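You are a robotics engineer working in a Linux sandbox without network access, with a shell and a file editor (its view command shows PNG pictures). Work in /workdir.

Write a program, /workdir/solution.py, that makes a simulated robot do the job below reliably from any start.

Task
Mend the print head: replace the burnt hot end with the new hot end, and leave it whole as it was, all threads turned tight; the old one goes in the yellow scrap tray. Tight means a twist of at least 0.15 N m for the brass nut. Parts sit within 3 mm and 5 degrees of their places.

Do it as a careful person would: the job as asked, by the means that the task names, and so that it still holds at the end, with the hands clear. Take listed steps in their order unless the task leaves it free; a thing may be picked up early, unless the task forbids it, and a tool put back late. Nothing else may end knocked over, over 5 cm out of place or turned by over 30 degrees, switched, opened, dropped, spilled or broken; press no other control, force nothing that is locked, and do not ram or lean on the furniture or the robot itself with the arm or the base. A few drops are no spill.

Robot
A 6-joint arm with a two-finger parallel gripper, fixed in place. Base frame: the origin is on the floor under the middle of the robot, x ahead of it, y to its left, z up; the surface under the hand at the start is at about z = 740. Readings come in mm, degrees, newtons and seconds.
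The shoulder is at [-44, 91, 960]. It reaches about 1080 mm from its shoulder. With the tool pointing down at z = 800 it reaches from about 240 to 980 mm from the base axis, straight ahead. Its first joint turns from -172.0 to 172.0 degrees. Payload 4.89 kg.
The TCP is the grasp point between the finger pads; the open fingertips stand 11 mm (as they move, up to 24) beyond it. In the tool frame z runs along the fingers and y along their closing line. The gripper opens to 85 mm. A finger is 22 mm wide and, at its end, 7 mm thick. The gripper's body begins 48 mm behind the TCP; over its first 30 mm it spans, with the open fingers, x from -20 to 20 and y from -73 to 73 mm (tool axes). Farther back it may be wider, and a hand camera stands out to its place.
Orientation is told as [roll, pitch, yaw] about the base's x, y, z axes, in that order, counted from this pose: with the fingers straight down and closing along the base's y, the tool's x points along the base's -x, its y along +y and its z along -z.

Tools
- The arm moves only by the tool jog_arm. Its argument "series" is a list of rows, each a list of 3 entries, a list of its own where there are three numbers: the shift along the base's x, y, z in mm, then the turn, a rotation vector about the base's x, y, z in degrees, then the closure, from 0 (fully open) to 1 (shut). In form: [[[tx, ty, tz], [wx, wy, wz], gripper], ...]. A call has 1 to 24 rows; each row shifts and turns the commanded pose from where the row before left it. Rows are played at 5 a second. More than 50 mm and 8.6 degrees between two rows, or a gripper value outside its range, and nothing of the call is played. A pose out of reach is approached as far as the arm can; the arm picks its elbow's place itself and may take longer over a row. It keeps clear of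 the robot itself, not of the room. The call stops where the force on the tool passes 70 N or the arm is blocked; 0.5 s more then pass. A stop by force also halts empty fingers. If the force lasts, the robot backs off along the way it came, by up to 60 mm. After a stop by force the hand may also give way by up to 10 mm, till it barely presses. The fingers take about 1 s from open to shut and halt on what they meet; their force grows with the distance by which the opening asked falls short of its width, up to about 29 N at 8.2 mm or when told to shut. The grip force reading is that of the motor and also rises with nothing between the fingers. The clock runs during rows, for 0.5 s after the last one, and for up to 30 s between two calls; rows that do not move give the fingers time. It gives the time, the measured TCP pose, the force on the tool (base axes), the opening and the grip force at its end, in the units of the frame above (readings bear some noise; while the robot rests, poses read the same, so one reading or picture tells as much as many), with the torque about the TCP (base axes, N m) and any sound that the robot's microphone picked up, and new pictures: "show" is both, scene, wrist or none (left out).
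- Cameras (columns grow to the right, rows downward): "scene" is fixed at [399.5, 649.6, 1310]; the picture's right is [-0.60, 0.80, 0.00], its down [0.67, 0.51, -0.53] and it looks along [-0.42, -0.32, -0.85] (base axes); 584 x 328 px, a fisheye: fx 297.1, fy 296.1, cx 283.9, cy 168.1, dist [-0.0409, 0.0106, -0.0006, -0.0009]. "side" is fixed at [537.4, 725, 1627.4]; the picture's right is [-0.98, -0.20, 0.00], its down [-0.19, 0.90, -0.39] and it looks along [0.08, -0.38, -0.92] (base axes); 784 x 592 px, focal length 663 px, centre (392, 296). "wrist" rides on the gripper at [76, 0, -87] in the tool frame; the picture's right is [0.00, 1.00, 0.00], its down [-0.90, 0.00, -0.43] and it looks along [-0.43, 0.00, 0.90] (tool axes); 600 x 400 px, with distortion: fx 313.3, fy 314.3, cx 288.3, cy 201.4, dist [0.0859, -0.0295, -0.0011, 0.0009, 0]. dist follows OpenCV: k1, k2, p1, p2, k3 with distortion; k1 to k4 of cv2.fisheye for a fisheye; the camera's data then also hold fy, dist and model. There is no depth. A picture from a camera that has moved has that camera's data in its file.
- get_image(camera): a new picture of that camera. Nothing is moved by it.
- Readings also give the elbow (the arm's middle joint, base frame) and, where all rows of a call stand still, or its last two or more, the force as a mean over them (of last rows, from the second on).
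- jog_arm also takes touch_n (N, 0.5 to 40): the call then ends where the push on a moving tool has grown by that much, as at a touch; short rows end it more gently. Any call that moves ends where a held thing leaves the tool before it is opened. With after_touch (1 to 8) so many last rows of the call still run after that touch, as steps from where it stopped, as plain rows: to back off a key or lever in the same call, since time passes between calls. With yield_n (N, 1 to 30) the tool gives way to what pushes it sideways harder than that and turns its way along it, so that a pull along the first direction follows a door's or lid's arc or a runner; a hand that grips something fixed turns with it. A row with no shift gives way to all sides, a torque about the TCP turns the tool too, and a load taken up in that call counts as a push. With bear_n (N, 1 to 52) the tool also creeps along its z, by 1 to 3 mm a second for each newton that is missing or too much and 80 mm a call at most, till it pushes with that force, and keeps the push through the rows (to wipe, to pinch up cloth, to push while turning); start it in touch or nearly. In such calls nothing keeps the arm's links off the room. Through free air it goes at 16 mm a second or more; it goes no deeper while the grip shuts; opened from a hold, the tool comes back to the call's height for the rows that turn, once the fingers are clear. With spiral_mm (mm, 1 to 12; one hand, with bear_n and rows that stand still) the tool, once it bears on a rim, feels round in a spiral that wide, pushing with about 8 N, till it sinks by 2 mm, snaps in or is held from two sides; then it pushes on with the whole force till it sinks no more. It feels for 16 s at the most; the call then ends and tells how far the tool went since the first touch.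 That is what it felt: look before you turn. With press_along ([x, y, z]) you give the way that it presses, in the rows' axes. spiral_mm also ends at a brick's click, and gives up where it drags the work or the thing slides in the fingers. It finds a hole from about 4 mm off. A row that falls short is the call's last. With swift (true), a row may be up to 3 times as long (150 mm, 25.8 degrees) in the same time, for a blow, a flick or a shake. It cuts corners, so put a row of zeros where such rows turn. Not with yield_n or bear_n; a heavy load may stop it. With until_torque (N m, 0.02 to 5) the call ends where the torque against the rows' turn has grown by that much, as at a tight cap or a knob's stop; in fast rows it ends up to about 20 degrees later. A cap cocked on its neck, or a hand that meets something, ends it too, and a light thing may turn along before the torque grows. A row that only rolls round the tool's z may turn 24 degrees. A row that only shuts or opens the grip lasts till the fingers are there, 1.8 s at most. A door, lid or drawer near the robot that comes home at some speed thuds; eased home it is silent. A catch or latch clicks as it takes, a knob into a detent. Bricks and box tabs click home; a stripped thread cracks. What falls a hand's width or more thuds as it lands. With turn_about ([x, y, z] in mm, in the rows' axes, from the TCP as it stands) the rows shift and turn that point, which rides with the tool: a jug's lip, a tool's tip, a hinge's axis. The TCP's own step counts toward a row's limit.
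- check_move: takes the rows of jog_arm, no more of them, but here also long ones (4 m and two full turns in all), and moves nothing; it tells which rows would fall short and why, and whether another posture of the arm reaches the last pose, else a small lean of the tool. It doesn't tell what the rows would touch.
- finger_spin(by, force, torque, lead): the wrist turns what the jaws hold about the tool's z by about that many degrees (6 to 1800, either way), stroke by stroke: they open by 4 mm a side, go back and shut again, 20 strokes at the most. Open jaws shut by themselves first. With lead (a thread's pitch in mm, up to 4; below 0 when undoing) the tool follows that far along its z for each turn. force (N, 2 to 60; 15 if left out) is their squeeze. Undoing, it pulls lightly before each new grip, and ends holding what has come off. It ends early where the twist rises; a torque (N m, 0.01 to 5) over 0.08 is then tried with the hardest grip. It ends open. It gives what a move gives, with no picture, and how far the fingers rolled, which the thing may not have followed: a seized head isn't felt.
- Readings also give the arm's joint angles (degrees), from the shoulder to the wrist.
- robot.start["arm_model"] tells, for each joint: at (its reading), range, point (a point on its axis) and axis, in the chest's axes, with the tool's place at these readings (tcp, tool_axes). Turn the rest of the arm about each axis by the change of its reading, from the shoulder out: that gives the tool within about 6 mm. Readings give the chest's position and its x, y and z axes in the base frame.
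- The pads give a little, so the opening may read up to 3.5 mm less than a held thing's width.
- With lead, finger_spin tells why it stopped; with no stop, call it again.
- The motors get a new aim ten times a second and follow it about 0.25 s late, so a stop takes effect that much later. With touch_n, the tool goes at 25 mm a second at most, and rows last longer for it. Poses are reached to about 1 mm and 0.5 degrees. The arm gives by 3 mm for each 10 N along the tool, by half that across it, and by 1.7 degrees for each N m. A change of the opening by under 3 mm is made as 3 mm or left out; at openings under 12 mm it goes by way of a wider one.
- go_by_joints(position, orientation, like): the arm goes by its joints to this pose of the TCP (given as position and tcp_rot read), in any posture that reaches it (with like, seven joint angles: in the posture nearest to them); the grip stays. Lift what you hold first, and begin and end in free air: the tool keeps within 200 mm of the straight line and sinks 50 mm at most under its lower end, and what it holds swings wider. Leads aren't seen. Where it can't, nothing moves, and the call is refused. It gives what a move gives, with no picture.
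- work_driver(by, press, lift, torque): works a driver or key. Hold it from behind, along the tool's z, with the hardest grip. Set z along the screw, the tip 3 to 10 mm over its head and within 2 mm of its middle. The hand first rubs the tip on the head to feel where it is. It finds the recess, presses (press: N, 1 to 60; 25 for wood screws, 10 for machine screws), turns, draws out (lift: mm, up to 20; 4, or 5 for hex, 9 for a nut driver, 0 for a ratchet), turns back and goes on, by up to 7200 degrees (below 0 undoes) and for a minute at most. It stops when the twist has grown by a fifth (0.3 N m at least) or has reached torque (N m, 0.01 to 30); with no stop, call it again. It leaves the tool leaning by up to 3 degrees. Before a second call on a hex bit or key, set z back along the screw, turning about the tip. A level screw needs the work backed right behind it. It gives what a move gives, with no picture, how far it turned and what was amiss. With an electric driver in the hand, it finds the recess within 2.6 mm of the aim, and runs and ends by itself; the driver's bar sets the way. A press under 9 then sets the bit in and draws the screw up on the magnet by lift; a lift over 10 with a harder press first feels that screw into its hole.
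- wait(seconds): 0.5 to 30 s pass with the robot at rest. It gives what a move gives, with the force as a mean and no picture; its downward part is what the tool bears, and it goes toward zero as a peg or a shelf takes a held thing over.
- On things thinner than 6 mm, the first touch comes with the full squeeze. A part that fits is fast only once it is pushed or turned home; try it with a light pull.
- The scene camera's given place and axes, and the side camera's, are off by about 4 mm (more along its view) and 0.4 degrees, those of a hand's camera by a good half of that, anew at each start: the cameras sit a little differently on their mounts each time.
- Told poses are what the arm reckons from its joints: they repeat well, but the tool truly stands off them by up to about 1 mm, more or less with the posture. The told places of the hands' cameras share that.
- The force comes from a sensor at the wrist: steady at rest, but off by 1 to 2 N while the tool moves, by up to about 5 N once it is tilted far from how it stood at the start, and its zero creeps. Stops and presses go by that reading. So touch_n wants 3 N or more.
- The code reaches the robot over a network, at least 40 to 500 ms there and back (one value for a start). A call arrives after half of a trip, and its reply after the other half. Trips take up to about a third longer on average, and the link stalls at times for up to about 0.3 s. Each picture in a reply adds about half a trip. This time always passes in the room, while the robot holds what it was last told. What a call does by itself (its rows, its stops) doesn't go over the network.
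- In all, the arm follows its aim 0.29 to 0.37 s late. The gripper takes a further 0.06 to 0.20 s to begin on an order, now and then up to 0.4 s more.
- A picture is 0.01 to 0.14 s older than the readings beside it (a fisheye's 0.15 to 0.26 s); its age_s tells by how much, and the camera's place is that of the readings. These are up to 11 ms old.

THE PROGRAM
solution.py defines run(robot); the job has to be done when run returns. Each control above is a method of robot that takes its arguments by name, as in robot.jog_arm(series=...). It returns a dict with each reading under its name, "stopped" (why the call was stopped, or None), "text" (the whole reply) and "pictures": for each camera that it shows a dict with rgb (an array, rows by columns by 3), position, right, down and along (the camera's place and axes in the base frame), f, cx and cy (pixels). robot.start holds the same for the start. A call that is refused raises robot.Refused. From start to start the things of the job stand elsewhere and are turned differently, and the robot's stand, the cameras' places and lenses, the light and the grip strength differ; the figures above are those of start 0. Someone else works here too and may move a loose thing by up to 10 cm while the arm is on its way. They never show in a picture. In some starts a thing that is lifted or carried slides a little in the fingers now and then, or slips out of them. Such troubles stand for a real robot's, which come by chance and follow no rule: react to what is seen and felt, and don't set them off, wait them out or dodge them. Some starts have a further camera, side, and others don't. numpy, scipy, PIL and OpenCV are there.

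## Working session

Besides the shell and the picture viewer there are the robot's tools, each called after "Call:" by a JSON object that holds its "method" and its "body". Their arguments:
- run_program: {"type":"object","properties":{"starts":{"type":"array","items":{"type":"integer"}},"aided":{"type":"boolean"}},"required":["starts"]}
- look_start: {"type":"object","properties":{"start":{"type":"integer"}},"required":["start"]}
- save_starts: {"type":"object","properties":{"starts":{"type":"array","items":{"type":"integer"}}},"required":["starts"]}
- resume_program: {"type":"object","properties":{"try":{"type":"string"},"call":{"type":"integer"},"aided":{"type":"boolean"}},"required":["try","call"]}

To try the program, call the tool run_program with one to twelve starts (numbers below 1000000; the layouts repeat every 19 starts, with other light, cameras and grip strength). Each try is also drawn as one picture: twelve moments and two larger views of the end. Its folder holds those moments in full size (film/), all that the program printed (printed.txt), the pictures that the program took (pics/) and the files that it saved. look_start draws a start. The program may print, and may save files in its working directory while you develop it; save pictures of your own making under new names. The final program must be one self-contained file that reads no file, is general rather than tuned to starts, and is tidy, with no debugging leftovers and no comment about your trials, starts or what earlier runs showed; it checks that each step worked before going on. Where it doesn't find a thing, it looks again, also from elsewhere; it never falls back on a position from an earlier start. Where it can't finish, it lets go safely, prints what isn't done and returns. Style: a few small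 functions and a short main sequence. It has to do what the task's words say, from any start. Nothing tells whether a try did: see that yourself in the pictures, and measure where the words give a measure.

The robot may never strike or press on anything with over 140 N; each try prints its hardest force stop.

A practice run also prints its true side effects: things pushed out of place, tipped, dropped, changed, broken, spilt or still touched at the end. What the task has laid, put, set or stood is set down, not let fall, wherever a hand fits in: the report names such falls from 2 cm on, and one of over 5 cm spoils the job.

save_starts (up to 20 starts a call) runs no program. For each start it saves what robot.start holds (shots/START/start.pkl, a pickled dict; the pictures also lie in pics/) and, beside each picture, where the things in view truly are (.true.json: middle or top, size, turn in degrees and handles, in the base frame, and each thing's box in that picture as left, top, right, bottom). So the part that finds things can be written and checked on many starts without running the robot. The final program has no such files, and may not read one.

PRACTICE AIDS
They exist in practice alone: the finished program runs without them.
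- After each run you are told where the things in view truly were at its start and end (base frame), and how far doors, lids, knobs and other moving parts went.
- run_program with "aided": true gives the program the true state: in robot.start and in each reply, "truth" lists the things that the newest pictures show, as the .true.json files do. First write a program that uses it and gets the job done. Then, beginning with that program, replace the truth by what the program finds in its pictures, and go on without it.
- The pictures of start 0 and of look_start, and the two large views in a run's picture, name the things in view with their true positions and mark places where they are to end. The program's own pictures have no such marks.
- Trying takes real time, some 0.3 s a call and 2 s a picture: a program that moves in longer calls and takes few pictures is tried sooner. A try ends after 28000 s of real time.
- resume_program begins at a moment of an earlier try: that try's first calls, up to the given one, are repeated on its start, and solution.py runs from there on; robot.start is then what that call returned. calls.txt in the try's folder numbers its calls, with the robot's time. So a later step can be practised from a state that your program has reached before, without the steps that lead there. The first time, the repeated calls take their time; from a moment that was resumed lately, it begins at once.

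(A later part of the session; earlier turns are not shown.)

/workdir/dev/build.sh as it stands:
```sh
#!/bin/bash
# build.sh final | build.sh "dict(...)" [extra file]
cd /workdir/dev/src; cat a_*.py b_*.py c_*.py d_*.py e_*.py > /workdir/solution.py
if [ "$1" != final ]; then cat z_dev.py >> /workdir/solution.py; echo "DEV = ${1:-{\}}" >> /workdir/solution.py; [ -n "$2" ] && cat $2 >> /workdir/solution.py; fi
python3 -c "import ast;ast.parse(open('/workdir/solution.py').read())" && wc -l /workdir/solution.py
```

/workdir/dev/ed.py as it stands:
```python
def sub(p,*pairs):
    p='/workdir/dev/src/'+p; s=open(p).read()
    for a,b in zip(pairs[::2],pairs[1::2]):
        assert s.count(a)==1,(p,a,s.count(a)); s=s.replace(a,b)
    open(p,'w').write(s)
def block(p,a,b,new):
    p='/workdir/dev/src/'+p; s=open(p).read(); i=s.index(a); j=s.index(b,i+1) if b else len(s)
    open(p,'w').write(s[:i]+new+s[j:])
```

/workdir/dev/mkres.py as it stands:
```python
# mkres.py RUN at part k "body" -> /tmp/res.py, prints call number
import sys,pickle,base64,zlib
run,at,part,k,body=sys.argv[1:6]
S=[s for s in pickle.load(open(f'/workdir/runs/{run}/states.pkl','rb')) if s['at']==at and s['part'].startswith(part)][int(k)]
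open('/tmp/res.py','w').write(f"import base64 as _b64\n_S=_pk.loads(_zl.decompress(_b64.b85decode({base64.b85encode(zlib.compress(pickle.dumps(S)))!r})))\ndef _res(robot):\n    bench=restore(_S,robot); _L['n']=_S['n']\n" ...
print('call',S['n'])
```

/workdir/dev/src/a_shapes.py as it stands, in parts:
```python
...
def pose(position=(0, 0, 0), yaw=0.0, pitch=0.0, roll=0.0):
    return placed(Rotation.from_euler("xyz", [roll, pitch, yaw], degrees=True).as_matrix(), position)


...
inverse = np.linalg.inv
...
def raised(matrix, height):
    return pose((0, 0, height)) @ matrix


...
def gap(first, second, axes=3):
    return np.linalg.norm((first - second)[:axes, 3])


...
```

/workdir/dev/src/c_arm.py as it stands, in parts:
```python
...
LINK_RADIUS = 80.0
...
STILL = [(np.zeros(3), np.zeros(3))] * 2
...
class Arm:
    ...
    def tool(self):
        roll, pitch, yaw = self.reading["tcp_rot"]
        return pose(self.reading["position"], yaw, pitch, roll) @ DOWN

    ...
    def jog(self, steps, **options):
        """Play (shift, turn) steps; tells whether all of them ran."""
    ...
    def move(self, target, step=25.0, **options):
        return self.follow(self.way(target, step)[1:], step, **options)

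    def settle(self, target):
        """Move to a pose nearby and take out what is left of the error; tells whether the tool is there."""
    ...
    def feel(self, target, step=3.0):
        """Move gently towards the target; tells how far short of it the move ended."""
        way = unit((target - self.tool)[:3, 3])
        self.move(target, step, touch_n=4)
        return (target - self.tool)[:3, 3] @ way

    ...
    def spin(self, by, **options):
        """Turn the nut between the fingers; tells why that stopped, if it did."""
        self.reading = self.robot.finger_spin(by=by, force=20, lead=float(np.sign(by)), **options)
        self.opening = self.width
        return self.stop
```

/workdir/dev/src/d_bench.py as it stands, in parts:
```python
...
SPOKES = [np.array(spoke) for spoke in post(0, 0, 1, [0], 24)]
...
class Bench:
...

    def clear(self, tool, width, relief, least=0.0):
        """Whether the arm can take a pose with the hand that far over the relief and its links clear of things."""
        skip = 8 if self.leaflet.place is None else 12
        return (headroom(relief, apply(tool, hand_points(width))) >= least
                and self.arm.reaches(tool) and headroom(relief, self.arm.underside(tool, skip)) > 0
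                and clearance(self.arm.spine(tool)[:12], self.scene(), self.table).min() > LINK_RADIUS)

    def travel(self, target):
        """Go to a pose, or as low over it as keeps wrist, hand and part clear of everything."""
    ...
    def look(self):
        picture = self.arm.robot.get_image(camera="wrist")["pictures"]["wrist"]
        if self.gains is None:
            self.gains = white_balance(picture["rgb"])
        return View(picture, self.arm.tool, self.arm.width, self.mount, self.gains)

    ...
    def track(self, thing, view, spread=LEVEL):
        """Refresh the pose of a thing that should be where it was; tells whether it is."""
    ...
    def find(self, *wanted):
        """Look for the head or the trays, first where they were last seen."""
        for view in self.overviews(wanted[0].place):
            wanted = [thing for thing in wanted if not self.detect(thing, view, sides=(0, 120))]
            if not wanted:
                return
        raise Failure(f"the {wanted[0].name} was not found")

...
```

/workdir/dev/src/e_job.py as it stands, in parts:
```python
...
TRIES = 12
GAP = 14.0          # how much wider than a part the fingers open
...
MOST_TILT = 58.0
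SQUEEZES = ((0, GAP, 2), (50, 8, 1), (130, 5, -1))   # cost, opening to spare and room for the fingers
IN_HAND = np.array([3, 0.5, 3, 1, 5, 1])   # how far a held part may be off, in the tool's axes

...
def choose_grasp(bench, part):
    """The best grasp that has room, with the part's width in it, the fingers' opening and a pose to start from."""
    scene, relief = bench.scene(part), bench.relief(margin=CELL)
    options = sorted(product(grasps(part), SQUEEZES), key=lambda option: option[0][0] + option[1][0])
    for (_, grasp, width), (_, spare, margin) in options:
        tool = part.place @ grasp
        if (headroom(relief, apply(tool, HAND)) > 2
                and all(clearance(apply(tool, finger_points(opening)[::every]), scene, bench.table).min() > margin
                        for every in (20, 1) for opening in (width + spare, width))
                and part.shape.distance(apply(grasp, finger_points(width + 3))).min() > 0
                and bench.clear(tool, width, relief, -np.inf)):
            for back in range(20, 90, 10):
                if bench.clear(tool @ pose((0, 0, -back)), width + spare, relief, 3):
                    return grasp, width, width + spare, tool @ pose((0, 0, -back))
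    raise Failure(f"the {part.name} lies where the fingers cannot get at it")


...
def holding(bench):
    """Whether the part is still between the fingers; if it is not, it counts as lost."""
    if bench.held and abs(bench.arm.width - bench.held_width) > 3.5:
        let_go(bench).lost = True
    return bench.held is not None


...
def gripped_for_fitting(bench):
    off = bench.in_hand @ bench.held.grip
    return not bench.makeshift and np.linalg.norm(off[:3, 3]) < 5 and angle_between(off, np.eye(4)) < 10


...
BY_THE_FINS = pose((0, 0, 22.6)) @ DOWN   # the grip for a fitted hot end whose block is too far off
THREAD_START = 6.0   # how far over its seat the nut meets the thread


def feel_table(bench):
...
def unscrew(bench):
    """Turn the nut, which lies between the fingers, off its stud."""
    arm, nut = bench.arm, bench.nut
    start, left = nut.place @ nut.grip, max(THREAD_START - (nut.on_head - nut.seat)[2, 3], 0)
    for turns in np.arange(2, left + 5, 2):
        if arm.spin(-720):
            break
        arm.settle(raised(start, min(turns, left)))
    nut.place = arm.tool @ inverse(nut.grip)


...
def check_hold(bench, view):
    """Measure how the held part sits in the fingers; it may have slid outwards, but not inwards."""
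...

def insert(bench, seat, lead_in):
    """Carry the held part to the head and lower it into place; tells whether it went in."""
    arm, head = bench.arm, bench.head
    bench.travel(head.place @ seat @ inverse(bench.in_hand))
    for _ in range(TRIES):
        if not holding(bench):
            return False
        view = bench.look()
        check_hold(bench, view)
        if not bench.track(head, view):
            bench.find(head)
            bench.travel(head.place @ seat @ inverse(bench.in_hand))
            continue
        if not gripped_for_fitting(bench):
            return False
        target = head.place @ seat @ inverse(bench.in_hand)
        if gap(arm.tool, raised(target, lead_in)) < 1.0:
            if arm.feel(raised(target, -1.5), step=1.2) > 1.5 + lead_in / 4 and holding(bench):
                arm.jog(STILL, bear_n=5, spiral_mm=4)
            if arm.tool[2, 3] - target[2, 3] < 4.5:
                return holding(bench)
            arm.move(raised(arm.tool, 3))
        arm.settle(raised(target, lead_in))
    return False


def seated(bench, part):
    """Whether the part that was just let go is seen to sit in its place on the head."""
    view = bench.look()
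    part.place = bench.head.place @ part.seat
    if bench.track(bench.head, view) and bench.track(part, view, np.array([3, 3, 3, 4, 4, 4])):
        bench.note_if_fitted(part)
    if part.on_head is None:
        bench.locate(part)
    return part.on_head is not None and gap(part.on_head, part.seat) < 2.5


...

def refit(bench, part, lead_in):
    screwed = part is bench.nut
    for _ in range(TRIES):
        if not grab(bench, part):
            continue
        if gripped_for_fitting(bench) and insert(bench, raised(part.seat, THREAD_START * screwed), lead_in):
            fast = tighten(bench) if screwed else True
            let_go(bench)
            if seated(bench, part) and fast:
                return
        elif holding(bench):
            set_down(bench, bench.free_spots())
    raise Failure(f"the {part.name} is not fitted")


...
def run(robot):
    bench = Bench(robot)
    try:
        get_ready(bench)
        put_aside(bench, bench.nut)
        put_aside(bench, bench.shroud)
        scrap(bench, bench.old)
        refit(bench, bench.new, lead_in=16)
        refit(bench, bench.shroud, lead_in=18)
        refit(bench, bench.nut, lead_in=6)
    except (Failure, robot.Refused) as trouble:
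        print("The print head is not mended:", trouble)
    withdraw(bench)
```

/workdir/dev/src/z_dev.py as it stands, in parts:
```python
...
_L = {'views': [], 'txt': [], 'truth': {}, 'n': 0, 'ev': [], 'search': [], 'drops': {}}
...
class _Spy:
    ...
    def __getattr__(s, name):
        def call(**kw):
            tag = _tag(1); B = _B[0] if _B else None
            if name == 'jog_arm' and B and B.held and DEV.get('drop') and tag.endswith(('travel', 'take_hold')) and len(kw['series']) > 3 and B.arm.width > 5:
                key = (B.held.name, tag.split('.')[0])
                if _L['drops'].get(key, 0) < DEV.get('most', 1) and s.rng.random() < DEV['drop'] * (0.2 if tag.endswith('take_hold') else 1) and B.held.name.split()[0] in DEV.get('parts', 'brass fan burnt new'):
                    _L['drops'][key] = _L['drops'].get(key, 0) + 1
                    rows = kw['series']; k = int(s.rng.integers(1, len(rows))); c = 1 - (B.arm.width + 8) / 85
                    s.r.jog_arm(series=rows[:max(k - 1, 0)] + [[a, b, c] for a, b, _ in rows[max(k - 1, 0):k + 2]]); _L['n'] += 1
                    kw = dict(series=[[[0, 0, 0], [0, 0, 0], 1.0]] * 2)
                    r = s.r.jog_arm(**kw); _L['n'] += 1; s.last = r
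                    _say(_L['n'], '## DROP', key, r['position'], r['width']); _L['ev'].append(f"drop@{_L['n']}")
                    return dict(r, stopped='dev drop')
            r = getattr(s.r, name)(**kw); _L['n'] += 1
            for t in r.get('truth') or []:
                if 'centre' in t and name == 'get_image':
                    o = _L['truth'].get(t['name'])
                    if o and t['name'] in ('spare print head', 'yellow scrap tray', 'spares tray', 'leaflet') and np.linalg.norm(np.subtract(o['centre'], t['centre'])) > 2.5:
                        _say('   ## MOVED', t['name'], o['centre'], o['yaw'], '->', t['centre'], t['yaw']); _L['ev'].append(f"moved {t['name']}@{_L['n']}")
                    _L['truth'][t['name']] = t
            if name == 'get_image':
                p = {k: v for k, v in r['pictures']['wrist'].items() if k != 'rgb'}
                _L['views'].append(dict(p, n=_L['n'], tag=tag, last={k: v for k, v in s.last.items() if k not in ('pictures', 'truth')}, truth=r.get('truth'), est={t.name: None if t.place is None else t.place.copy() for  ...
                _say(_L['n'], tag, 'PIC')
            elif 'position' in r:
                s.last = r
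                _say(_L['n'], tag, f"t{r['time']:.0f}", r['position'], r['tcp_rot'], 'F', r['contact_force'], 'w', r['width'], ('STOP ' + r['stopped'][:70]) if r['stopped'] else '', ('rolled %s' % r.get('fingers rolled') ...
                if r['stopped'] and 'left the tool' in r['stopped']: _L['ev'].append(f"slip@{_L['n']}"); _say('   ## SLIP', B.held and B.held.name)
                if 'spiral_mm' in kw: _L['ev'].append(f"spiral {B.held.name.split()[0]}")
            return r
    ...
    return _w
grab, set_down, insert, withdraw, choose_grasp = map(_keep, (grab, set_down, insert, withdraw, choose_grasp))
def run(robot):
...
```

```bash
cd /workdir; dev/lg 041_start288 36 100 'J spares\|J scrap\|look_at\|hint' | grep -v 'J print.*moved 0\.' | cut -c1-140; echo ...;  dev/lg 041_start288 180 196 'J spares\|J scrap\|look_at\|hint\|J print'| cut -c1-140
```

```text
36 unscrew.settle t201 [610.2,460.8,843.6] [0,-0.1,112.2] F [0.2,0.3,-0.2] w 38.1  
37 unscrew.spin t264 [609.5,462.2,846.1] [-0.6,-0.4,112] F [-0.3,0.3,0] w 38.1  rolled -720.0
38 unscrew.settle t265 [609.9,460.9,846] [-0.2,0,112] F [0,0.4,-0.3] w 38.1  
39 unscrew.settle t266 [611.4,461.5,845] [0.2,0.3,112.7] F [0.2,0.2,0.1] w 38.1  
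40 unscrew.settle t267 [609.7,461,844.9] [0.1,-0.4,112.2] F [0.2,0.4,0.1] w 38.1  
41 unscrew.spin t286 [610.1,461.6,850.6] [-0.1,-0.5,-177.7] F [0.2,0,-0.8] w 24.9 STOP it has come off its thread and is still held rolled -
42 take_hold.set_width t288 [610.1,461.6,850.5] [-0.1,-0.5,-177.7] F [0.1,0.2,-0.8] w 24.9  
43 grab.take_hold t289 [609.9,461.7,864.3] [-0.1,-0.5,-177.7] F [-0.4,0.3,-0.3] w 0.0 STOP stopped in row 5: the held thing left the tool; t
   ## SLIP brass nut
44 let_go.set_width t291 [609.9,461.7,864.5] [-0.1,-0.5,-177.7] F [0.1,0,-0.7] w 38.7  
45 take_hold.let_go t293 [609.6,461.6,894.2] [-0.1,-0.5,-177.7] F [0.4,0,-0.8] w 38.7  
46 grab.locate t294 [609.7,461.7,934.5] [-0.1,-0.5,-177.7] F [0,0.1,-0.8] w 38.7  
47 locate.set_width t296 [609.7,461.7,934.3] [-0.1,-0.5,-177.7] F [-0.2,0.4,-0.7] w 84.7  
   ## search 0 brass nut (610,461.5,818.5|11 t0) q [0.58,0.58] true yaw -88 t0 err [0,0.5,0.5] 5s
59 ra.travel t332 [614.1,467.8,884.1] [0.3,0.1,81.9] F [-0.2,0.9,0] w 84.7  
60 ra.travel t333 [610.4,460.8,885.4] [0.2,0.1,112.9] F [0.4,1,0.2] w 84.7  
61 ra.set_width t335 [610.3,460.8,885.5] [0.2,0.1,112.9] F [0.4,0.9,0.2] w 39.2  
62 seen_at.look PIC
63 ra.settle t336 [609.9,461.9,885.7] [0.2,0.1,112.3] F [0.3,0.2,-0.5] w 39.2  
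64 ra.feel t340 [610.2,462.1,844.5] [-0.2,-0.2,112.4] F [0.6,0.2,0.8] w 39.2  
65 seen_at.look PIC
66 ra.settle t341 [609.9,461.2,845.8] [0.2,0.1,112.4] F [0.1,0.1,0] w 39.2  
67 unscrew.spin t414 [609.8,461.8,848] [0,0,110.4] F [-0.1,0.4,-0.1] w 35.2  rolled -720.0
68 unscrew.settle t415 [609.8,461.6,844.7] [0,0,112.6] F [-0.1,0.3,0.2] w 35.2  
69 unscrew.settle t416 [609.7,461.8,845.8] [0,0,112.6] F [-0.4,0.6,-0.3] w 35.2  
70 unscrew.spin t488 [609.9,461.5,847.6] [0.1,-0.5,111.2] F [0,0.7,-0.3] w 35.2  rolled -720.0
71 unscrew.settle t489 [609.9,461.5,845.4] [-0.3,-0.1,112.2] F [-0.4,0.7,-0.3] w 35.2  
72 take_hold.set_width t491 [609.8,461.5,845.6] [-0.3,-0.1,112.2] F [-0.4,0.8,-0.3] w 23.1  
73 grab.take_hold t492 [609.7,461.5,845.6] [-0.2,-0.1,112.3] F [-1.8,0.2,-0.4] w 23.1 STOP TOUCH
74 let_go.set_width t494 [609.6,461.5,845.6] [-0.2,-0.1,112.3] F [-0.4,0.6,-0.6] w 39.2  
75 take_hold.let_go t495 [609.2,461.7,875.7] [-0.3,-0.1,112.3] F [-0.2,0.4,-0.9] w 39.2  
76 grab.locate t496 [609.8,461.2,916] [-0.3,-0.1,112.3] F [0.1,0.3,-0.8] w 39.2  
77 locate.set_width t498 [609.9,461.1,915.8] [-0.3,-0.1,112.3] F [0,0.6,-1] w 84.7  
   ## search 1 brass nut (609.8,461.4,818.6|-142 t0) q [0.59,0.59] true yaw -91 t0 err [-0.2,0.4,0.6] 5s
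89 ra.travel t533 [613.4,467.7,884.1] [0.1,-0.2,88.5] F [-0.1,0.6,0] w 84.7  
90 ra.travel t535 [610.3,462.7,885.5] [0,-0.2,112.4] F [-0.2,1.1,-0.7] w 84.7  
91 ra.set_width t537 [610.1,462.5,885.3] [0,-0.2,112.3] F [0.1,1.2,-0.3] w 39.2  
92 seen_at.look PIC
93 ra.settle t538 [609.6,461.3,885.6] [0,0.4,112.8] F [0.2,0.6,-0.6] w 39.2  
94 ra.feel t541 [609.4,461.4,844.9] [0.1,-0.3,112.3] F [0,0.8,0] w 39.2  
95 seen_at.look PIC
96 ra.settle t543 [610.3,461,845] [-0.3,0.1,112.2] F [-0.5,1.1,-0.3] w 39.2  
97 ra.settle t544 [609.3,461.4,846.2] [0.3,0,112.7] F [0,0.6,-0.2] w 39.2  
98 ra.settle t545 [610.3,461.1,845.3] [0.3,0,112.7] F [0.1,0.9,-0.4] w 39.2  
99 unscrew.spin t617 [609.7,461.9,846.4] [0.1,0.1,110] F [0,0.6,-0.5] w 34.8  rolled -720.0
100 unscrew.settle t618 [609.8,461.7,845.3] [0.1,0.1,112.8] F [0.1,0.8,-0.2] w 34.8  
...
180 ra.travel t1142 [613.4,467.5,883.8] [0.1,0.1,82.2] F [0.3,0.8,-0.5] w 84.7  
181 ra.travel t1144 [608.9,460.5,885.3] [0,0.1,112.9] F [0.6,1.1,-0.5] w 84.7  
182 ra.set_width t1146 [608.9,460.6,885.3] [0,0.1,112.9] F [0.6,0.9,-0.6] w 38.7  
183 seen_at.look PIC
184 ra.settle t1147 [609.5,461.6,885.7] [0,0.1,112.9] F [0.4,0.6,-0.6] w 38.7  
185 ra.feel t1150 [609.2,461.8,844.5] [0.1,0.1,112.4] F [0.2,0.6,-0.2] w 38.7  
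186 seen_at.look PIC
187 ra.settle t1152 [610.1,461.1,845.9] [-0.4,-0.3,112.9] F [0,0.2,-0.3] w 38.7  
188 ra.settle t1152 [609.2,461.4,845.8] [0,0.1,112.4] F [0.1,0.6,-0.6] w 38.7  
189 unscrew.spin t1224 [608.9,462.4,847] [0.4,0.1,109.6] F [0.5,1,-0.9] w 35.2  rolled -720.0
190 unscrew.settle t1226 [609.6,460.9,846.3] [-0.4,0.1,112.8] F [-0.1,0.7,-0.7] w 35.2  
191 unscrew.settle t1226 [609.5,461.2,844.9] [0.4,-0.1,112.8] F [-0.1,0.5,-0.3] w 35.2  
192 unscrew.spin t1269 [609.6,462.7,850.4] [0.3,0.2,-178.1] F [0.4,0.7,-1.5] w 24.9 STOP it has come off its thread and is still held rolled
193 take_hold.set_width t1270 [609.6,462.7,850.3] [0.3,0.2,-178.1] F [0.2,0.7,-1.6] w 24.9  
194 grab.take_hold t1272 [609.2,462.5,866] [0.3,0.2,-178.1] F [0.4,0.5,-1.6] w 24.9  
195 set_down.travel t1277 [746.4,500.7,802.9] [-0.2,0.1,36.4] F [0.1,0.9,-1.1] w 24.9  
196 set_down.feel t1282 [746.1,500.9,767.8] [-0.2,0.1,36] F [0.3,0.6,0.3] w 24.9 STOP TOUCH
```

```bash
cd /workdir/dev; python3 mkres.py 041_start288 grab brass 1 'arm, nut = bench.arm, bench.nut
def T(r): return [(t["centre"],t["yaw"],t["tilt"]) for t in r.get("truth") or [] if t["name"]=="brass nut"]
def show(tag): print(tag, arm.tool[:3,3].round(1), round(heading(arm.tool)), arm.width, arm.reading["finger_force"], arm.reading["contact_force"], arm.reading["torque"], arm.stop[-60:], T(robot.get_image(camera="wrist")))
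show("start")
arm.set_width(0); show("shut")
arm.jog([(np.zeros(3), 8*Z)]*5); show("turned 40")
arm.jog([(np.zeros(3), -8*Z)]*5); show("back")
arm.set_width(39); arm.spin(-100); show("spin")
arm.set_width(0); show("shut")
arm.jog([(Z, np.zeros(3))]*4); show("pull")
arm.jog([(np.zeros(3), 8*Z)]*10); show("pull turn")
arm.jog([(Z, np.zeros(3))]*4); show("pull")'; cd ..; dev/build.sh "{}" /tmp/res.py
```

```text
call 45
1522 /workdir/solution.py
```

Call:
{"method": "resume_program", "body": {"try": "041_start288", "call": 66, "aided": true}}

```text
start 288: the program ran to its end; ended at 372 s after 18 calls; force stops 0; side effects: head nut is still touched; picture: runs/043_start288/film.png
truly, at the start (base frame, mm): spare print head middle [615.0, 417.0, 780.0], turned 112.0 degrees; new hot end middle [780.0, 335.0, 755.0], turned 139.0 degrees; fan shroud middle [626.0, 422.0, 795.0], turned 112.0 degrees; brass nut middle [610.0, 461.0, 819.0], turned 112.0 degrees; burnt hot end middle [630.0, 423.0, 787.0], turned 112.0 degrees; yellow scrap tray top [492.0, 603.0, 744.0], turned 137.0 degrees; yellow t-shirt middle [302.0, 800.0, 771.0], its own corners (two of the hem, then the upper outer ends) [[258.0, 795.0, 742.0], [307.0, 829.0, 741.0], [340.0, 883.0, 741.0], [294.0, 740.0, 741.0]], the middle of its top edge [352.0, 828.0, 762.0], 20% lying open
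truly, at the end (base frame, mm): spare print head middle [615.0, 417.0, 780.0], turned 112.0 degrees; new hot end middle [780.0, 335.0, 755.0], turned 139.0 degrees; fan shroud middle [626.0, 422.0, 795.0], turned 112.0 degrees; brass nut middle [610.0, 462.0, 832.0], turned 107.0 degrees; burnt hot end middle [630.0, 423.0, 787.0], turned 112.0 degrees; yellow scrap tray top [492.0, 603.0, 744.0], turned 137.0 degrees; yellow scrap tray middle [492.0, 603.0, 752.0], turned 137.0 degrees; spares tray middle [785.0, 341.0, 746.0], turned 139.0 degrees; leaflet middle [417.0, 280.0, 873.0], turned 135.0 degrees
start [609.8 461.2 845.7] 112 39.2 0.0 [0.1, 0.1, 0.0] [-0.01, 0.03, 0.04]  [([610.0, 461.0, 825.0], 2.0, 0)]
shut [610.  461.4 845.8] 112 23.1 34.0 [1.2, 1.0, 0.2] [-0.07, -0.01, 0.03]  [([610.0, 461.0, 825.0], 0.0, 0)]
turned 40 [609.9 461.8 845.8] 152 24.4 33.8 [2.0, 2.4, -0.1] [0.02, -0.04, -0.01]  [([610.0, 461.0, 825.0], 5.0, 0)]
back [609.9 461.7 845.7] 112 24.4 33.8 [0.2, 0.5, 0.2] [-0.09, 0.02, 0.04]  [([610.0, 461.0, 825.0], -35.0, 0)]
spin [609.9 461.7 846. ] 152 36.3 0.1 [0.1, 0.3, -0.1] [-0.02, 0.03, 0.02]  [([610.0, 461.0, 825.0], 54.0, 0)]
shut [609.9 461.7 846.1] 152 24.9 34.3 [0.2, 0.2, 0.0] [0.0, 0.04, 0.02]  [([610.0, 461.0, 825.0], 54.0, 0)]
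pull [609.7 461.5 849.9] 152 24.9 33.9 [0.1, 0.4, -1.1] [-0.05, 0.04, 0.01]  [([610.0, 461.0, 829.0], 54.0, 0)]
pull turn [609.4 463.  849.1] -155 24.9 33.8 [0.0, 0.3, -0.2] [-0.03, 0.02, 0.02]  [([610.0, 462.0, 828.0], 107.0, 0)]
pull [609.4 462.6 853.6] -155 24.9 33.4 [-0.4, 0.4, -0.5] [-0.04, -0.04, 0.02]  [([610.0, 462.0, 833.0], 107.0, 0)]
t 372 cpu 0 pics 9
```

```bash
cd /workdir/dev; python3 mkres.py 041_start288 grab brass 1 'arm, nut = bench.arm, bench.nut
def T(r): return [(t["centre"],t["yaw"],t["tilt"]) for t in r.get("truth") or [] if t["name"]=="brass nut"]
def show(tag): print(tag, arm.tool[:3,3].round(1), round(heading(arm.tool)), arm.width, arm.reading["contact_force"], arm.reading.get("fingers rolled"), arm.stop[-60:], T(robot.get_image(camera="wrist")))
arm.spin(-200); show("out"); print(arm.reading["text"][:700])
arm.spin(60); show("in")
arm.spin(-720); show("out")'; cd ..; dev/build.sh "{}" /tmp/res.py
```

```text
call 45
1516 /workdir/solution.py
```

Call:
{"method": "resume_program", "body": {"try": "041_start288", "call": 66, "aided": true}}

```text
start 288: the program ran to its end; ended at 385 s after 6 calls; force stops 0; side effects: head nut is still touched; picture: runs/044_start288/film.png
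truly, at the start (base frame, mm): spare print head middle [615.0, 417.0, 780.0], turned 112.0 degrees; new hot end middle [780.0, 335.0, 755.0], turned 139.0 degrees; fan shroud middle [626.0, 422.0, 795.0], turned 112.0 degrees; brass nut middle [610.0, 461.0, 819.0], turned 112.0 degrees; burnt hot end middle [630.0, 423.0, 787.0], turned 112.0 degrees; yellow scrap tray top [492.0, 603.0, 744.0], turned 137.0 degrees; yellow t-shirt middle [302.0, 800.0, 771.0], its own corners (two of the hem, then the upper outer ends) [[258.0, 795.0, 742.0], [307.0, 829.0, 741.0], [340.0, 883.0, 741.0], [294.0, 740.0, 741.0]], the middle of its top edge [352.0, 828.0, 762.0], 20% lying open
truly, at the end (base frame, mm): spare print head middle [615.0, 417.0, 780.0], turned 112.0 degrees; new hot end middle [780.0, 335.0, 755.0], turned 139.0 degrees; fan shroud middle [626.0, 422.0, 795.0], turned 112.0 degrees; brass nut middle [610.0, 461.0, 830.0], turned 55.0 degrees; burnt hot end middle [630.0, 423.0, 787.0], turned 112.0 degrees; yellow scrap tray top [492.0, 603.0, 744.0], turned 137.0 degrees; yellow scrap tray middle [492.0, 603.0, 752.0], turned 137.0 degrees; spares tray middle [785.0, 341.0, 746.0], turned 139.0 degrees; leaflet middle [417.0, 280.0, 873.0], turned 135.0 degrees
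out [610.  461.5 845.4] 132 35.6 [-0.3, 0.5, 0.2] -200.0  [([610.0, 461.0, 825.0], 5.0, 0)]
time: 369.5
position: [610.0, 461.5, 845.4]
tcp_rot: [0.0, 0.2, 131.6]
contact_force: [-0.3, 0.5, 0.2]
mean force: [-0.32, 0.56, -0.1]
torque: [-0.07, -0.03, 0.01]
width: 35.6
finger_force: 0.1
joint angles: [29.3, 39.3, 0.0, 81.7, 121.0, 90.2, -102.3]
elbow: [290.9, 138.1, 1289.1]
chest position: [-0.0, -0.1, 960.0]
chest axes: [[1.0, 0.0, 0.0], [0.0, 1.0, 0.0], [0.0, 0.0, 1.0]]
fingers rolled: -200.0
strokes: 3
in [609.7 461.5 845.3] 72 37.6 [-0.3, 0.5, -0.2] 60.0  [([610.0, 461.0, 825.0], -55.0, 0)]
out [609.8 461.5 850.7] -179 24.9 [-0.1, 0.4, -0.4] -110.0 it has come off its thread and is still held [([610.0, 461.0, 830.0], 55.0, 0)]
t 385 cpu 0 pics 3
```

```bash
cd /workdir/dev; cat > /tmp/e2.py <<'E'
exec(open('ed.py').read())
block('e_job.py','def insert(bench','def seated(','''def line_up(bench, seat, height):
    """Carry the held part to that height over a seat on the head; returns the tool's pose for seating it, or None."""
    arm, head = bench.arm, bench.head
    bench.travel(head.place @ seat @ inverse(bench.in_hand))
    for _ in range(TRIES):
        if not holding(bench):
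            break
        view = bench.look()
        check_hold(bench, view)
        if not bench.track(head, view):
            bench.find(head)
            bench.travel(head.place @ seat @ inverse(bench.in_hand))
            continue
        if not gripped_for_fitting(bench):
            break
        target = head.place @ seat @ inverse(bench.in_hand)
        if gap(arm.tool, raised(target, height)) < 1.0:
            return target
        arm.settle(raised(target, height))
    return None


def insert(bench):
    """Lower the held part into its place on the head; tells whether it went in."""
    arm, seat = bench.arm, bench.held.seat
    for _ in range(4):
        target = line_up(bench, seat, 17)
        if target is None:
            break
        if arm.feel(raised(target, -1.5), step=1.2) > 5.5 and holding(bench):
            arm.jog(STILL, bear_n=5, spiral_mm=4)
        if arm.tool[2, 3] - target[2, 3] < 4.5:
            return holding(bench)
        arm.move(raised(arm.tool, 3))
    return False


def start_nut(bench):
    """Probe the stud's top with the held nut till it sinks down to the thread; tells whether it did."""
    arm, seat = bench.arm, raised(bench.nut.seat, THREAD_START)
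    sunk = (bench.head.place @ seat @ inverse(bench.in_hand))[2, 3] + 1.3
    target = line_up(bench, seat, 6)
    for offset in PROBES if target is not None else ():
        spot = pose(offset) @ target
        if offset.any() or arm.tool[2, 3] < spot[2, 3] + 5:
            arm.settle(raised(spot, 6))
        arm.feel(raised(spot, -3), step=1.2)
        if not holding(bench) or arm.tool[2, 3] < sunk:
            return holding(bench)
        sunk = max(sunk, arm.tool[2, 3] - 1.5)
    return False


''')
sub('e_job.py','''        spot = pose(offset) @ target
        if offset.any() or arm.tool[2, 3] < spot[2, 3] + 5:
            arm.settle(raised(spot, 6))
''','''        spot = pose(offset) @ target
        arm.settle(raised(spot, 6))
''',
'''def refit(bench, part, lead_in):''','''def refit(bench, part):''',
'''        if gripped_for_fitting(bench) and insert(bench, raised(part.seat, THREAD_START * screwed), lead_in):''',
'''        if gripped_for_fitting(bench) and (start_nut(bench) if screwed else insert(bench)):''',
'''bench.new, lead_in=16)''','''bench.new)''','''bench.shroud, lead_in=18)''','''bench.shroud)''','''bench.nut, lead_in=6)''','''bench.nut)''',
'''THREAD_START = 6.0   # how far over its seat the nut meets the thread
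''','''THREAD_START = 6.0   # how far over its seat the nut meets the thread
PROBES = 2 * [np.zeros(3), *[1.8 * spoke for spoke in SPOKES[::4]]]
''',
'''    for turns in np.arange(2, left + 5, 2):
''','''    if left < THREAD_START / 2:   # a nut that has fallen onto its stud may stick till it is turned in a little
        arm.spin(60)
    for turns in np.arange(2, left + 5, 2):
''',
'''SQUEEZES = ((0, GAP, 2), (50, 8, 1), (130, 5, -1))   # cost, opening to spare and room for the fingers
''','''# The ways to fit a grasp in: cost, opening to spare, room for the fingers and room round the upper arm's axis.
SQUEEZES = ((0, GAP, 2, LINK_RADIUS), (50, 8, 1, LINK_RADIUS), (130, 5, -1, LINK_RADIUS), (1500, 8, 0, 62))
''',
'''(_, spare, margin) in options''','''(_, spare, margin, girth) in options''',
'''bench.clear(tool, width, relief, -np.inf)''','''bench.clear(tool, width, relief, -np.inf, girth)''',
'''width + spare, relief, 3):''','''width + spare, relief, 3, girth):''')
sub('d_bench.py','def clear(self, tool, width, relief, least=0.0):','def clear(self, tool, width, relief, least=0.0, girth=LINK_RADIUS):','.min() > LINK_RADIUS)','.min() > girth)')
sub('z_dev.py','grab, set_down, insert, withdraw, choose_grasp = map(_keep, (grab, set_down, insert, withdraw, choose_grasp))','grab, set_down, insert, start_nut, withdraw, choose_grasp = map(_keep, (grab, set_down, insert, start_nut, withdraw, choose_grasp))',
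"""                if 'spiral_mm' in kw:""","""                if tag.endswith('start_nut.feel'): _L['ev'].append('poke')
                if 'spiral_mm' in kw:""")
E
python3 /tmp/e2.py; python3 mkres.py 041_start294 insert brass 0 'arm, nut = bench.arm, bench.nut
import builtins
real = line_up; first = bench.in_hand.copy()
for off,slide in (((0,0),0),((2,0),0),((-1.5,1.5),0),((0,-2.6),0),((0,0),2),((1.5,1.5),2)):
    globals()["line_up"] = lambda *a: pose((*off,0)) @ real(*a)
    bench.in_hand = first @ pose((0,0,slide)); n=_L["ev"].count("poke")
    ok = start_nut(bench); t=[(t["centre"],t["tilt"]) for t in robot.get_image(camera="wrist")["truth"] if t["name"]=="brass nut"]
    print(off,slide,ok,_L["ev"].count("poke")-n,arm.tool[:3,3].round(1),t)
    if off!=(1.5,1.5): arm.move(raised(arm.tool,10),step=4)
print(tighten(bench)); let_go(bench); print(seated(bench,nut)); _L["ev"].clear()'; cd ..; dev/build.sh "{}" /tmp/res.py
```

```text
call 127
1551 /workdir/solution.py
```

Call:
{"method": "resume_program", "body": {"try": "041_start294", "call": 127, "aided": true}}

```text
start 294: the program crashed; ended at 623 s after 111 calls; force stops 0; side effects: none; picture: runs/045_start294/film.png
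truly, at the start (base frame, mm): spare print head middle [639.0, 518.0, 780.0], turned 91.0 degrees; new hot end middle [693.0, 319.0, 755.0], turned 129.0 degrees; fan shroud middle [651.0, 519.0, 795.0], turned 91.0 degrees; brass nut middle [650.0, 562.0, 819.0], turned 91.0 degrees; burnt hot end middle [654.0, 519.0, 787.0], turned 91.0 degrees; yellow scrap tray top [436.0, 626.0, 744.0], turned 130.0 degrees; leaflet middle [395.0, 264.0, 873.0], turned 132.0 degrees; spares tray middle [700.0, 324.0, 746.0], turned 129.0 degrees
truly, at the end (base frame, mm): spare print head middle [677.0, 540.0, 780.0], turned 81.0 degrees; new hot end middle [693.0, 538.0, 787.0], turned 81.0 degrees; fan shroud middle [689.0, 539.0, 795.0], turned 80.0 degrees; brass nut middle [696.0, 581.0, 825.0], turned -144.0 degrees; burnt hot end middle [436.0, 627.0, 755.0], turned 149.0 degrees; yellow scrap tray top [436.0, 626.0, 744.0], turned 130.0 degrees; spares tray middle [700.0, 324.0, 746.0], turned 129.0 degrees; yellow scrap tray middle [436.0, 626.0, 752.0], turned 130.0 degrees; leaflet middle [395.0, 264.0, 873.0], turned 132.0 degrees
(0, 0) 0 True 1 [649.8 560.9 844.9] [([650.0, 561.0, 825.0], 0)]
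(2, 0) 0 True 5 [649.8 560.8 845. ] [([650.0, 561.0, 825.0], 0)]
(-1.5, 1.5) 0 True 1 [649.4 561.  845. ] [([650.0, 562.0, 825.0], 0)]
(0, -2.6) 0 False 14 [650.  555.8 847.6] [([650.0, 557.0, 828.0], 1)]
(0, 0) 2 True 4 [648.6 561.3 844.5] [([649.0, 562.0, 825.0], 0)]
t 623 cpu 7 pics 19 poke poke poke poke poke poke poke poke poke poke poke poke poke poke poke poke poke poke poke poke poke poke poke poke poke moved spare print head@228 moved spare print head@231 moved spare print head@233 slip@234 moved spare print head@235
Traceback (most recent call last):
  File "solution.py", line 1532, in run
    try: (DEV.get('run') or _run)(spy)
         ~~~~~~~~~~~~~~~~~~~~~~~~^^^^^
  File "solution.py", line 1547, in _res
    ok = start_nut(bench); t=[(t["centre"],t["tilt"]) for t in robot.get_image(camera="wrist")["truth"] if t["name"]=="brass nut"]
  File "solution.py", line 1527, in _w
    _L.setdefault('states', []).append(dict(_state(bench), at=f.__name__, part=a[0].name if a and isinstance(a[0], Thing) else bench.held and bench.held.name)); return f(bench, *a, **k)
                                                                                                                                                                        ~^^^^^^^^^^^^^^^^
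  File "solution.py", line 1326, in start_nut
    target = line_up(bench, seat, 6)
  File "solution.py", line 1545, in <lambda>
    globals()["line_up"] = lambda *a: pose((*off,0)) @ real(*a)
                                      ~~~~~~~~~~~~~~~^~~~~~~~~~
ValueError: matmul: Input operand 1 does not have enough dimensions (has 0, gufunc core with signature (n?,k),(k,m?)->(n?,m?) requires 1)
```

```bash
cd /workdir; dev/lg 045_start294 128 238 'hold brass' | grep -v 'J print.*moved [01]\.' | sed 's/_res\.//; s/start_nut\.//' | awk '{n=$1} n>=206 || /feel/ || /MOVED/' | cut -c1-130
```

```text
132 feel t464 [649.8,560.9,844.9] [0.3,-0.4,91.4] F [0.4,0.8,0.5] w 25.0 STOP TOUCH
142 feel t475 [652.4,559.5,847.9] [0.3,-0.4,90.9] F [0.2,0.4,0.9] w 25.0 STOP TOUCH
146 feel t480 [653.5,560.3,848] [0.3,-0.2,90.9] F [0.9,0.2,0.1] w 25.0 STOP TOUCH
148 feel t484 [652.7,561,847.8] [0.3,-0.1,90.9] F [0.1,-0.5,0.6] w 25.0 STOP TOUCH
152 feel t490 [650.7,561.1,847.2] [0.3,-0.2,91.2] F [0.2,0.2,0.2] w 25.0 STOP TOUCH
154 feel t493 [649.8,560.8,845] [0.3,-0.2,90.7] F [1.5,0.1,-1.7] w 25.0 STOP TOUCH
164 feel t504 [649.4,561,845] [0.1,-0.2,90.8] F [0.4,-0.5,0.7] w 25.0 STOP TOUCH
173 feel t514 [649.6,557,848] [0.4,-0.1,91.7] F [0.1,0.5,0.9] w 25.0 STOP TOUCH
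176 feel t519 [650.6,557.8,847.7] [0.4,-0.1,91.7] F [0.4,0.3,0.3] w 25.0 STOP TOUCH
178 feel t522 [650.2,558.9,848] [-0.1,-0.2,91.2] F [0,0,0.2] w 25.0 STOP TOUCH
182 feel t527 [647.9,559.3,847.8] [-0.1,-0.2,91.7] F [0,0.4,1.3] w 25.0 STOP TOUCH
186 feel t533 [647.5,558.1,848] [-0.1,-0.2,91.2] F [0.5,0.2,0] w 25.0 STOP TOUCH
188 feel t536 [647.7,556.1,847.8] [0.4,0.2,91.6] F [0.6,-1.1,1] w 25.0 STOP TOUCH
191 feel t541 [649.7,556.1,847.8] [0.4,-0.3,91.6] F [0.4,-0.2,1] w 25.0 STOP TOUCH
195 feel t546 [649.1,557.9,847.7] [0,-0.3,91.6] F [0.7,0.2,0.3] w 25.0 STOP TOUCH
199 feel t552 [651.3,557.2,847.7] [-0.1,0,91.6] F [0.4,0,0.5] w 25.0 STOP TOUCH
201 feel t556 [649.3,559.5,847.7] [0.4,0,91.6] F [0.7,0.1,1] w 25.0 STOP TOUCH
203 feel t559 [648.3,559.5,847.6] [-0.1,-0.3,91.2] F [0.4,-0.1,0.4] w 25.0 STOP TOUCH
205 feel t563 [647,558.2,847.8] [0.1,0.1,91.3] F [0.5,-0.2,0.2] w 25.0 STOP TOUCH
206 settle t564 [648.1,556.3,851.9] [0.1,0.1,91.3] F [0.4,0,-0.9] w 25.0  
207 feel t566 [648.3,556.4,847.7] [0.1,-0.4,91.8] F [0.4,-0.5,0.4] w 25.0 STOP TOUCH
208 settle t567 [650,555.8,852.5] [0.6,0.1,91.2] F [1.1,-0.1,0.3] w 25.0  
209 feel t570 [650,555.8,847.6] [0.1,-0.4,91.8] F [0.7,0,0.6] w 25.0 STOP TOUCH
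210  PIC
211  t572 [649.9,556,857.3] [0.2,-0.3,91.8] F [0,0.2,-0.9] w 25.0  
212 line_up.travel t573 [649.5,562.1,855] [0.1,0.2,91.3] F [0.2,-0.3,-0.4] w 25.0  
213 line_up.look PIC
214 line_up.settle t575 [648.8,560.1,851.8] [0.2,-0.4,91.2] F [0.7,-0.5,0.1] w 25.0  
215 line_up.look PIC
216 feel t578 [649,560.9,844.8] [0.2,0.1,91.7] F [0.9,-0.4,1] w 24.6 STOP TOUCH
217 settle t579 [651.2,560,851.7] [0.2,0,91.2] F [-0.2,-0.5,-0.4] w 24.6  
218 feel t581 [650.6,559.7,847.6] [0.3,-0.3,91.6] F [0.3,-0.3,0.5] w 24.6 STOP TOUCH
219 settle t582 [650.2,562.1,851.5] [0.3,-0.3,91.6] F [-0.2,-0.3,-0.7] w 24.6  
220 feel t584 [650.5,561.7,847.6] [0.3,-0.3,91.6] F [0.2,0.2,0.7] w 24.6 STOP TOUCH
221 settle t585 [647.5,561.9,852.4] [0.2,0.2,91.1] F [0.5,-0.3,-0.4] w 24.6  
222 settle t586 [648.2,561.8,850.9] [-0.2,0.2,91.6] F [0.6,0,-0.3] w 24.6  
223 settle t588 [648.5,561.9,852.2] [0.3,-0.3,91.6] F [0.5,0.4,-1.1] w 24.6  
224 feel t590 [648.6,561.3,844.5] [0.3,-0.3,91.6] F [1.5,1,-4.6] w 24.2 STOP TOUCH
225  PIC
226  t592 [647.9,561.2,849.8] [0.4,-0.2,91.6] F [-1.2,-3,-15.9] w 23.0  
227 line_up.travel t593 [649.4,562.8,856.4] [0.3,-0.2,91.2] F [-0.8,-2.6,-15.4] w 23.0  
   ## MOVED spare print head [638,519,780] 91.0 -> [639,524,787] 93.0
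228 line_up.look PIC
  J print head (652.1,524.7,740.1|1 t0) q 0.14 moved 5.8 true yaw 3 t5 err [0.9,0.4,-6.8]
229 look_at.travel t598 [649,562.8,1005.9] [0.2,-0.2,91.2] F [-0.3,-0.1,-20.3] w 23.0  
230 look_at.travel t601 [619.5,492.7,1000.8] [0,0.3,41.4] F [0.6,-0.1,-20.1] w 23.0  
   ## MOVED spare print head [639,524,787] 93.0 -> [614,483,910] 65.0
231 look_at.look PIC
232 look_at.travel t607 [688.1,507.4,1000.7] [0.1,-0.3,161.2] F [-0.2,-0.1,-19.9] w 23.0  
   ## MOVED spare print head [614,483,910] 65.0 -> [699,508,910] -175.0
233 look_at.look PIC
  J print head (563.1,490.7,740.1|94 t0) q 0.02 moved 10.2 true yaw -265 t35 err [-135,-29.5,-129.8]
  J print head (613.4,488.5,740.1|8 t0) q 0.01 moved 8.7 true yaw -265 t35 err [-97.7,-21.1,-129.8]
234 look_at.travel t613 [665.5,533,1002.6] [0.1,0,42.8] F [0.6,-0.3,0] w 0.0 STOP stopped in row 17: the held thing left the tool;
   ## MOVED spare print head [699,508,910] -175.0 -> [677,540,780] 81.0
235 look_at.look PIC
  J print head (688.8,539.1,740.1|-9 t0) q 0.47 moved 2.0 true yaw -9 t0 err [-0.3,1,0.2]
  J print head (663.8,520,740.1|-99 t0) q 0.04 moved 9.2 true yaw -9 t0 err [-11.3,-7.9,0.2]
  J print head (664.6,542.8,740.1|171 t0) q 0.05 moved 8.3 true yaw -9 t0 err [-0.3,0.9,0.2]
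236 line_up.travel t619 [697.1,581.4,858] [0.3,-0.2,80.6] F [0.2,0,0.4] w 0.0  
237 let_go.set_width t621 [697,581.4,858.2] [0.3,-0.2,81.1] F [0.2,0.1,0.4] w 38.6  
238 holding.let_go t623 [696.9,581.5,888.3] [0.3,-0.3,81.1] F [0.1,0.3,-0.2] w 38.6  
```

```bash
cd /workdir/dev; cat > /tmp/e3.py <<'E'
exec(open('ed.py').read())
block('e_job.py','def insert(bench','def seated(','''def is_caught(arm):
    """Try to lift the held part a little; tells whether the head holds it back."""
    return arm.feel(raised(arm.tool, 5), step=1.2) > 2.5


def insert(bench):
    """Lower the held part into its place on the head; tells whether it went in."""
    arm, seat = bench.arm, bench.held.seat
    for _ in range(4):
        target = line_up(bench, seat, 17)
        if target is None:
            break
        if arm.feel(raised(target, -1.5), step=1.2) > 5.5 and holding(bench):
            arm.jog(STILL, bear_n=5, spiral_mm=4)
        if arm.tool[2, 3] - target[2, 3] < 4.5 or is_caught(arm):
            return holding(bench)
    return False


def start_nut(bench):
    """Probe the stud's top with the held nut till it sinks down to the thread; tells whether it did."""
    arm, seat = bench.arm, raised(bench.nut.seat, THREAD_START)
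    sunk = (bench.head.place @ seat @ inverse(bench.in_hand))[2, 3] + 1.3
    target = line_up(bench, seat, 6)
    for offset in PROBES if target is not None else ():
        spot = pose(offset) @ target
        arm.settle(raised(spot, 6))
        arm.feel(raised(spot, -3), step=1.2)
        height = arm.tool[2, 3]
        if not holding(bench) or height < sunk or is_caught(arm):
            return holding(bench)
        sunk = max(sunk, height - 1.5)
    return False


''')
sub('e_job.py','PROBES = 2 * [np.zeros(3), *[1.8 * spoke for spoke in SPOKES[::4]]]','PROBES = [radius * spoke for radius, every in ((0, 24), (1.5, 4), (0, 24), (2.7, 3)) for spoke in SPOKES[::every]]')
sub('z_dev.py',"if tag.endswith('start_nut.feel'): _L['ev'].append('poke')","if tag.endswith('is_caught.feel'): _L['ev'].append('caught' if r['stopped'] else 'poke')")
E
python3 /tmp/e3.py; python3 mkres.py 041_start294 insert brass 0 'arm, nut = bench.arm, bench.nut
real = line_up; first = bench.in_hand.copy()
for off,slide in (((0,-2.0),0),((0,0),2.5),((0,0),2.5),((0.5,0.5),2.5),((0,0),2.5),((0,0),2.5)):
    globals()["line_up"] = lambda *a: pose((*off,0)) @ real(*a)
    bench.in_hand = first @ pose((0,0,slide)); _L["ev"].clear()
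    ok = start_nut(bench); t=[(t["centre"],t["tilt"]) for t in robot.get_image(camera="wrist")["truth"] if t["name"]=="brass nut"]
    print(off,slide,ok,_L["ev"],arm.tool[:3,3].round(1),t)
    if "caught" in _L["ev"] or is_caught(arm): print("fast"); break
else:
    bench.in_hand = first; start_nut(bench)
print(tighten(bench)); let_go(bench); print(seated(bench,nut)); _L["ev"].clear()'; cd ..; dev/build.sh "{}" /tmp/res.py
```

```text
call 127
1557 /workdir/solution.py
```

Call:
{"method": "resume_program", "body": {"try": "041_start294", "call": 127, "aided": true}}

```text
start 294: the program ran to its end; ended at 691 s after 55 calls; force stops 0; side effects: none; picture: runs/046_start294/film.png
truly, at the start (base frame, mm): spare print head middle [639.0, 518.0, 780.0], turned 91.0 degrees; new hot end middle [693.0, 319.0, 755.0], turned 129.0 degrees; fan shroud middle [651.0, 519.0, 795.0], turned 91.0 degrees; brass nut middle [650.0, 562.0, 819.0], turned 91.0 degrees; burnt hot end middle [654.0, 519.0, 787.0], turned 91.0 degrees; yellow scrap tray top [436.0, 626.0, 744.0], turned 130.0 degrees; leaflet middle [395.0, 264.0, 873.0], turned 132.0 degrees; spares tray middle [700.0, 324.0, 746.0], turned 129.0 degrees
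truly, at the end (base frame, mm): spare print head middle [638.0, 518.0, 780.0], turned 91.0 degrees; new hot end middle [654.0, 519.0, 787.0], turned 90.0 degrees; fan shroud middle [650.0, 519.0, 795.0], turned 91.0 degrees; brass nut middle [650.0, 562.0, 819.0], turned -127.0 degrees; burnt hot end middle [436.0, 627.0, 755.0], turned 149.0 degrees; yellow scrap tray top [436.0, 626.0, 744.0], turned 130.0 degrees; yellow scrap tray middle [436.0, 626.0, 752.0], turned 130.0 degrees; spares tray middle [700.0, 324.0, 746.0], turned 129.0 degrees; leaflet middle [395.0, 264.0, 873.0], turned 132.0 degrees
(0, -2.0) 0 True ['poke', 'poke', 'poke', 'poke', 'poke', 'poke', 'poke', 'poke', 'poke', 'poke'] [649.5 561.5 844.9] [([650.0, 562.0, 825.0], 0)]
fast
True
True
t 690 cpu 1 pics 4
```

```bash
cd /workdir/dev; python3 mkres.py 041_start294 choose_grasp brass 0 'refit(bench, bench.nut); withdraw(bench)'; cd ..; dev/build.sh "{}" /tmp/res.py
```

```text
call 150
1547 /workdir/solution.py
```

Call:
{"method": "resume_program", "body": {"try": "041_start294", "call": 150, "aided": true}}

```text
start 294: the program ran to its end; ended at 1259 s after 221 calls; force stops 0; side effects: none; picture: runs/047_start294/film.png
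truly, at the start (base frame, mm): spare print head middle [639.0, 518.0, 780.0], turned 91.0 degrees; new hot end middle [693.0, 319.0, 755.0], turned 129.0 degrees; fan shroud middle [651.0, 519.0, 795.0], turned 91.0 degrees; brass nut middle [650.0, 562.0, 819.0], turned 91.0 degrees; burnt hot end middle [654.0, 519.0, 787.0], turned 91.0 degrees; yellow scrap tray top [436.0, 626.0, 744.0], turned 130.0 degrees; leaflet middle [395.0, 264.0, 873.0], turned 132.0 degrees; spares tray middle [700.0, 324.0, 746.0], turned 129.0 degrees
truly, at the end (base frame, mm): spare print head middle [638.0, 518.0, 780.0], turned 91.0 degrees; new hot end middle [654.0, 519.0, 787.0], turned 90.0 degrees; fan shroud middle [651.0, 519.0, 795.0], turned 91.0 degrees; brass nut middle [650.0, 562.0, 819.0], turned 15.0 degrees; burnt hot end middle [436.0, 627.0, 755.0], turned 149.0 degrees; yellow scrap tray top [436.0, 626.0, 744.0], turned 130.0 degrees; yellow scrap tray middle [436.0, 626.0, 752.0], turned 130.0 degrees; spares tray middle [700.0, 324.0, 746.0], turned 129.0 degrees; leaflet middle [395.0, 264.0, 873.0], turned 132.0 degrees
t 1258 cpu 158 pics 49 slip@248
```

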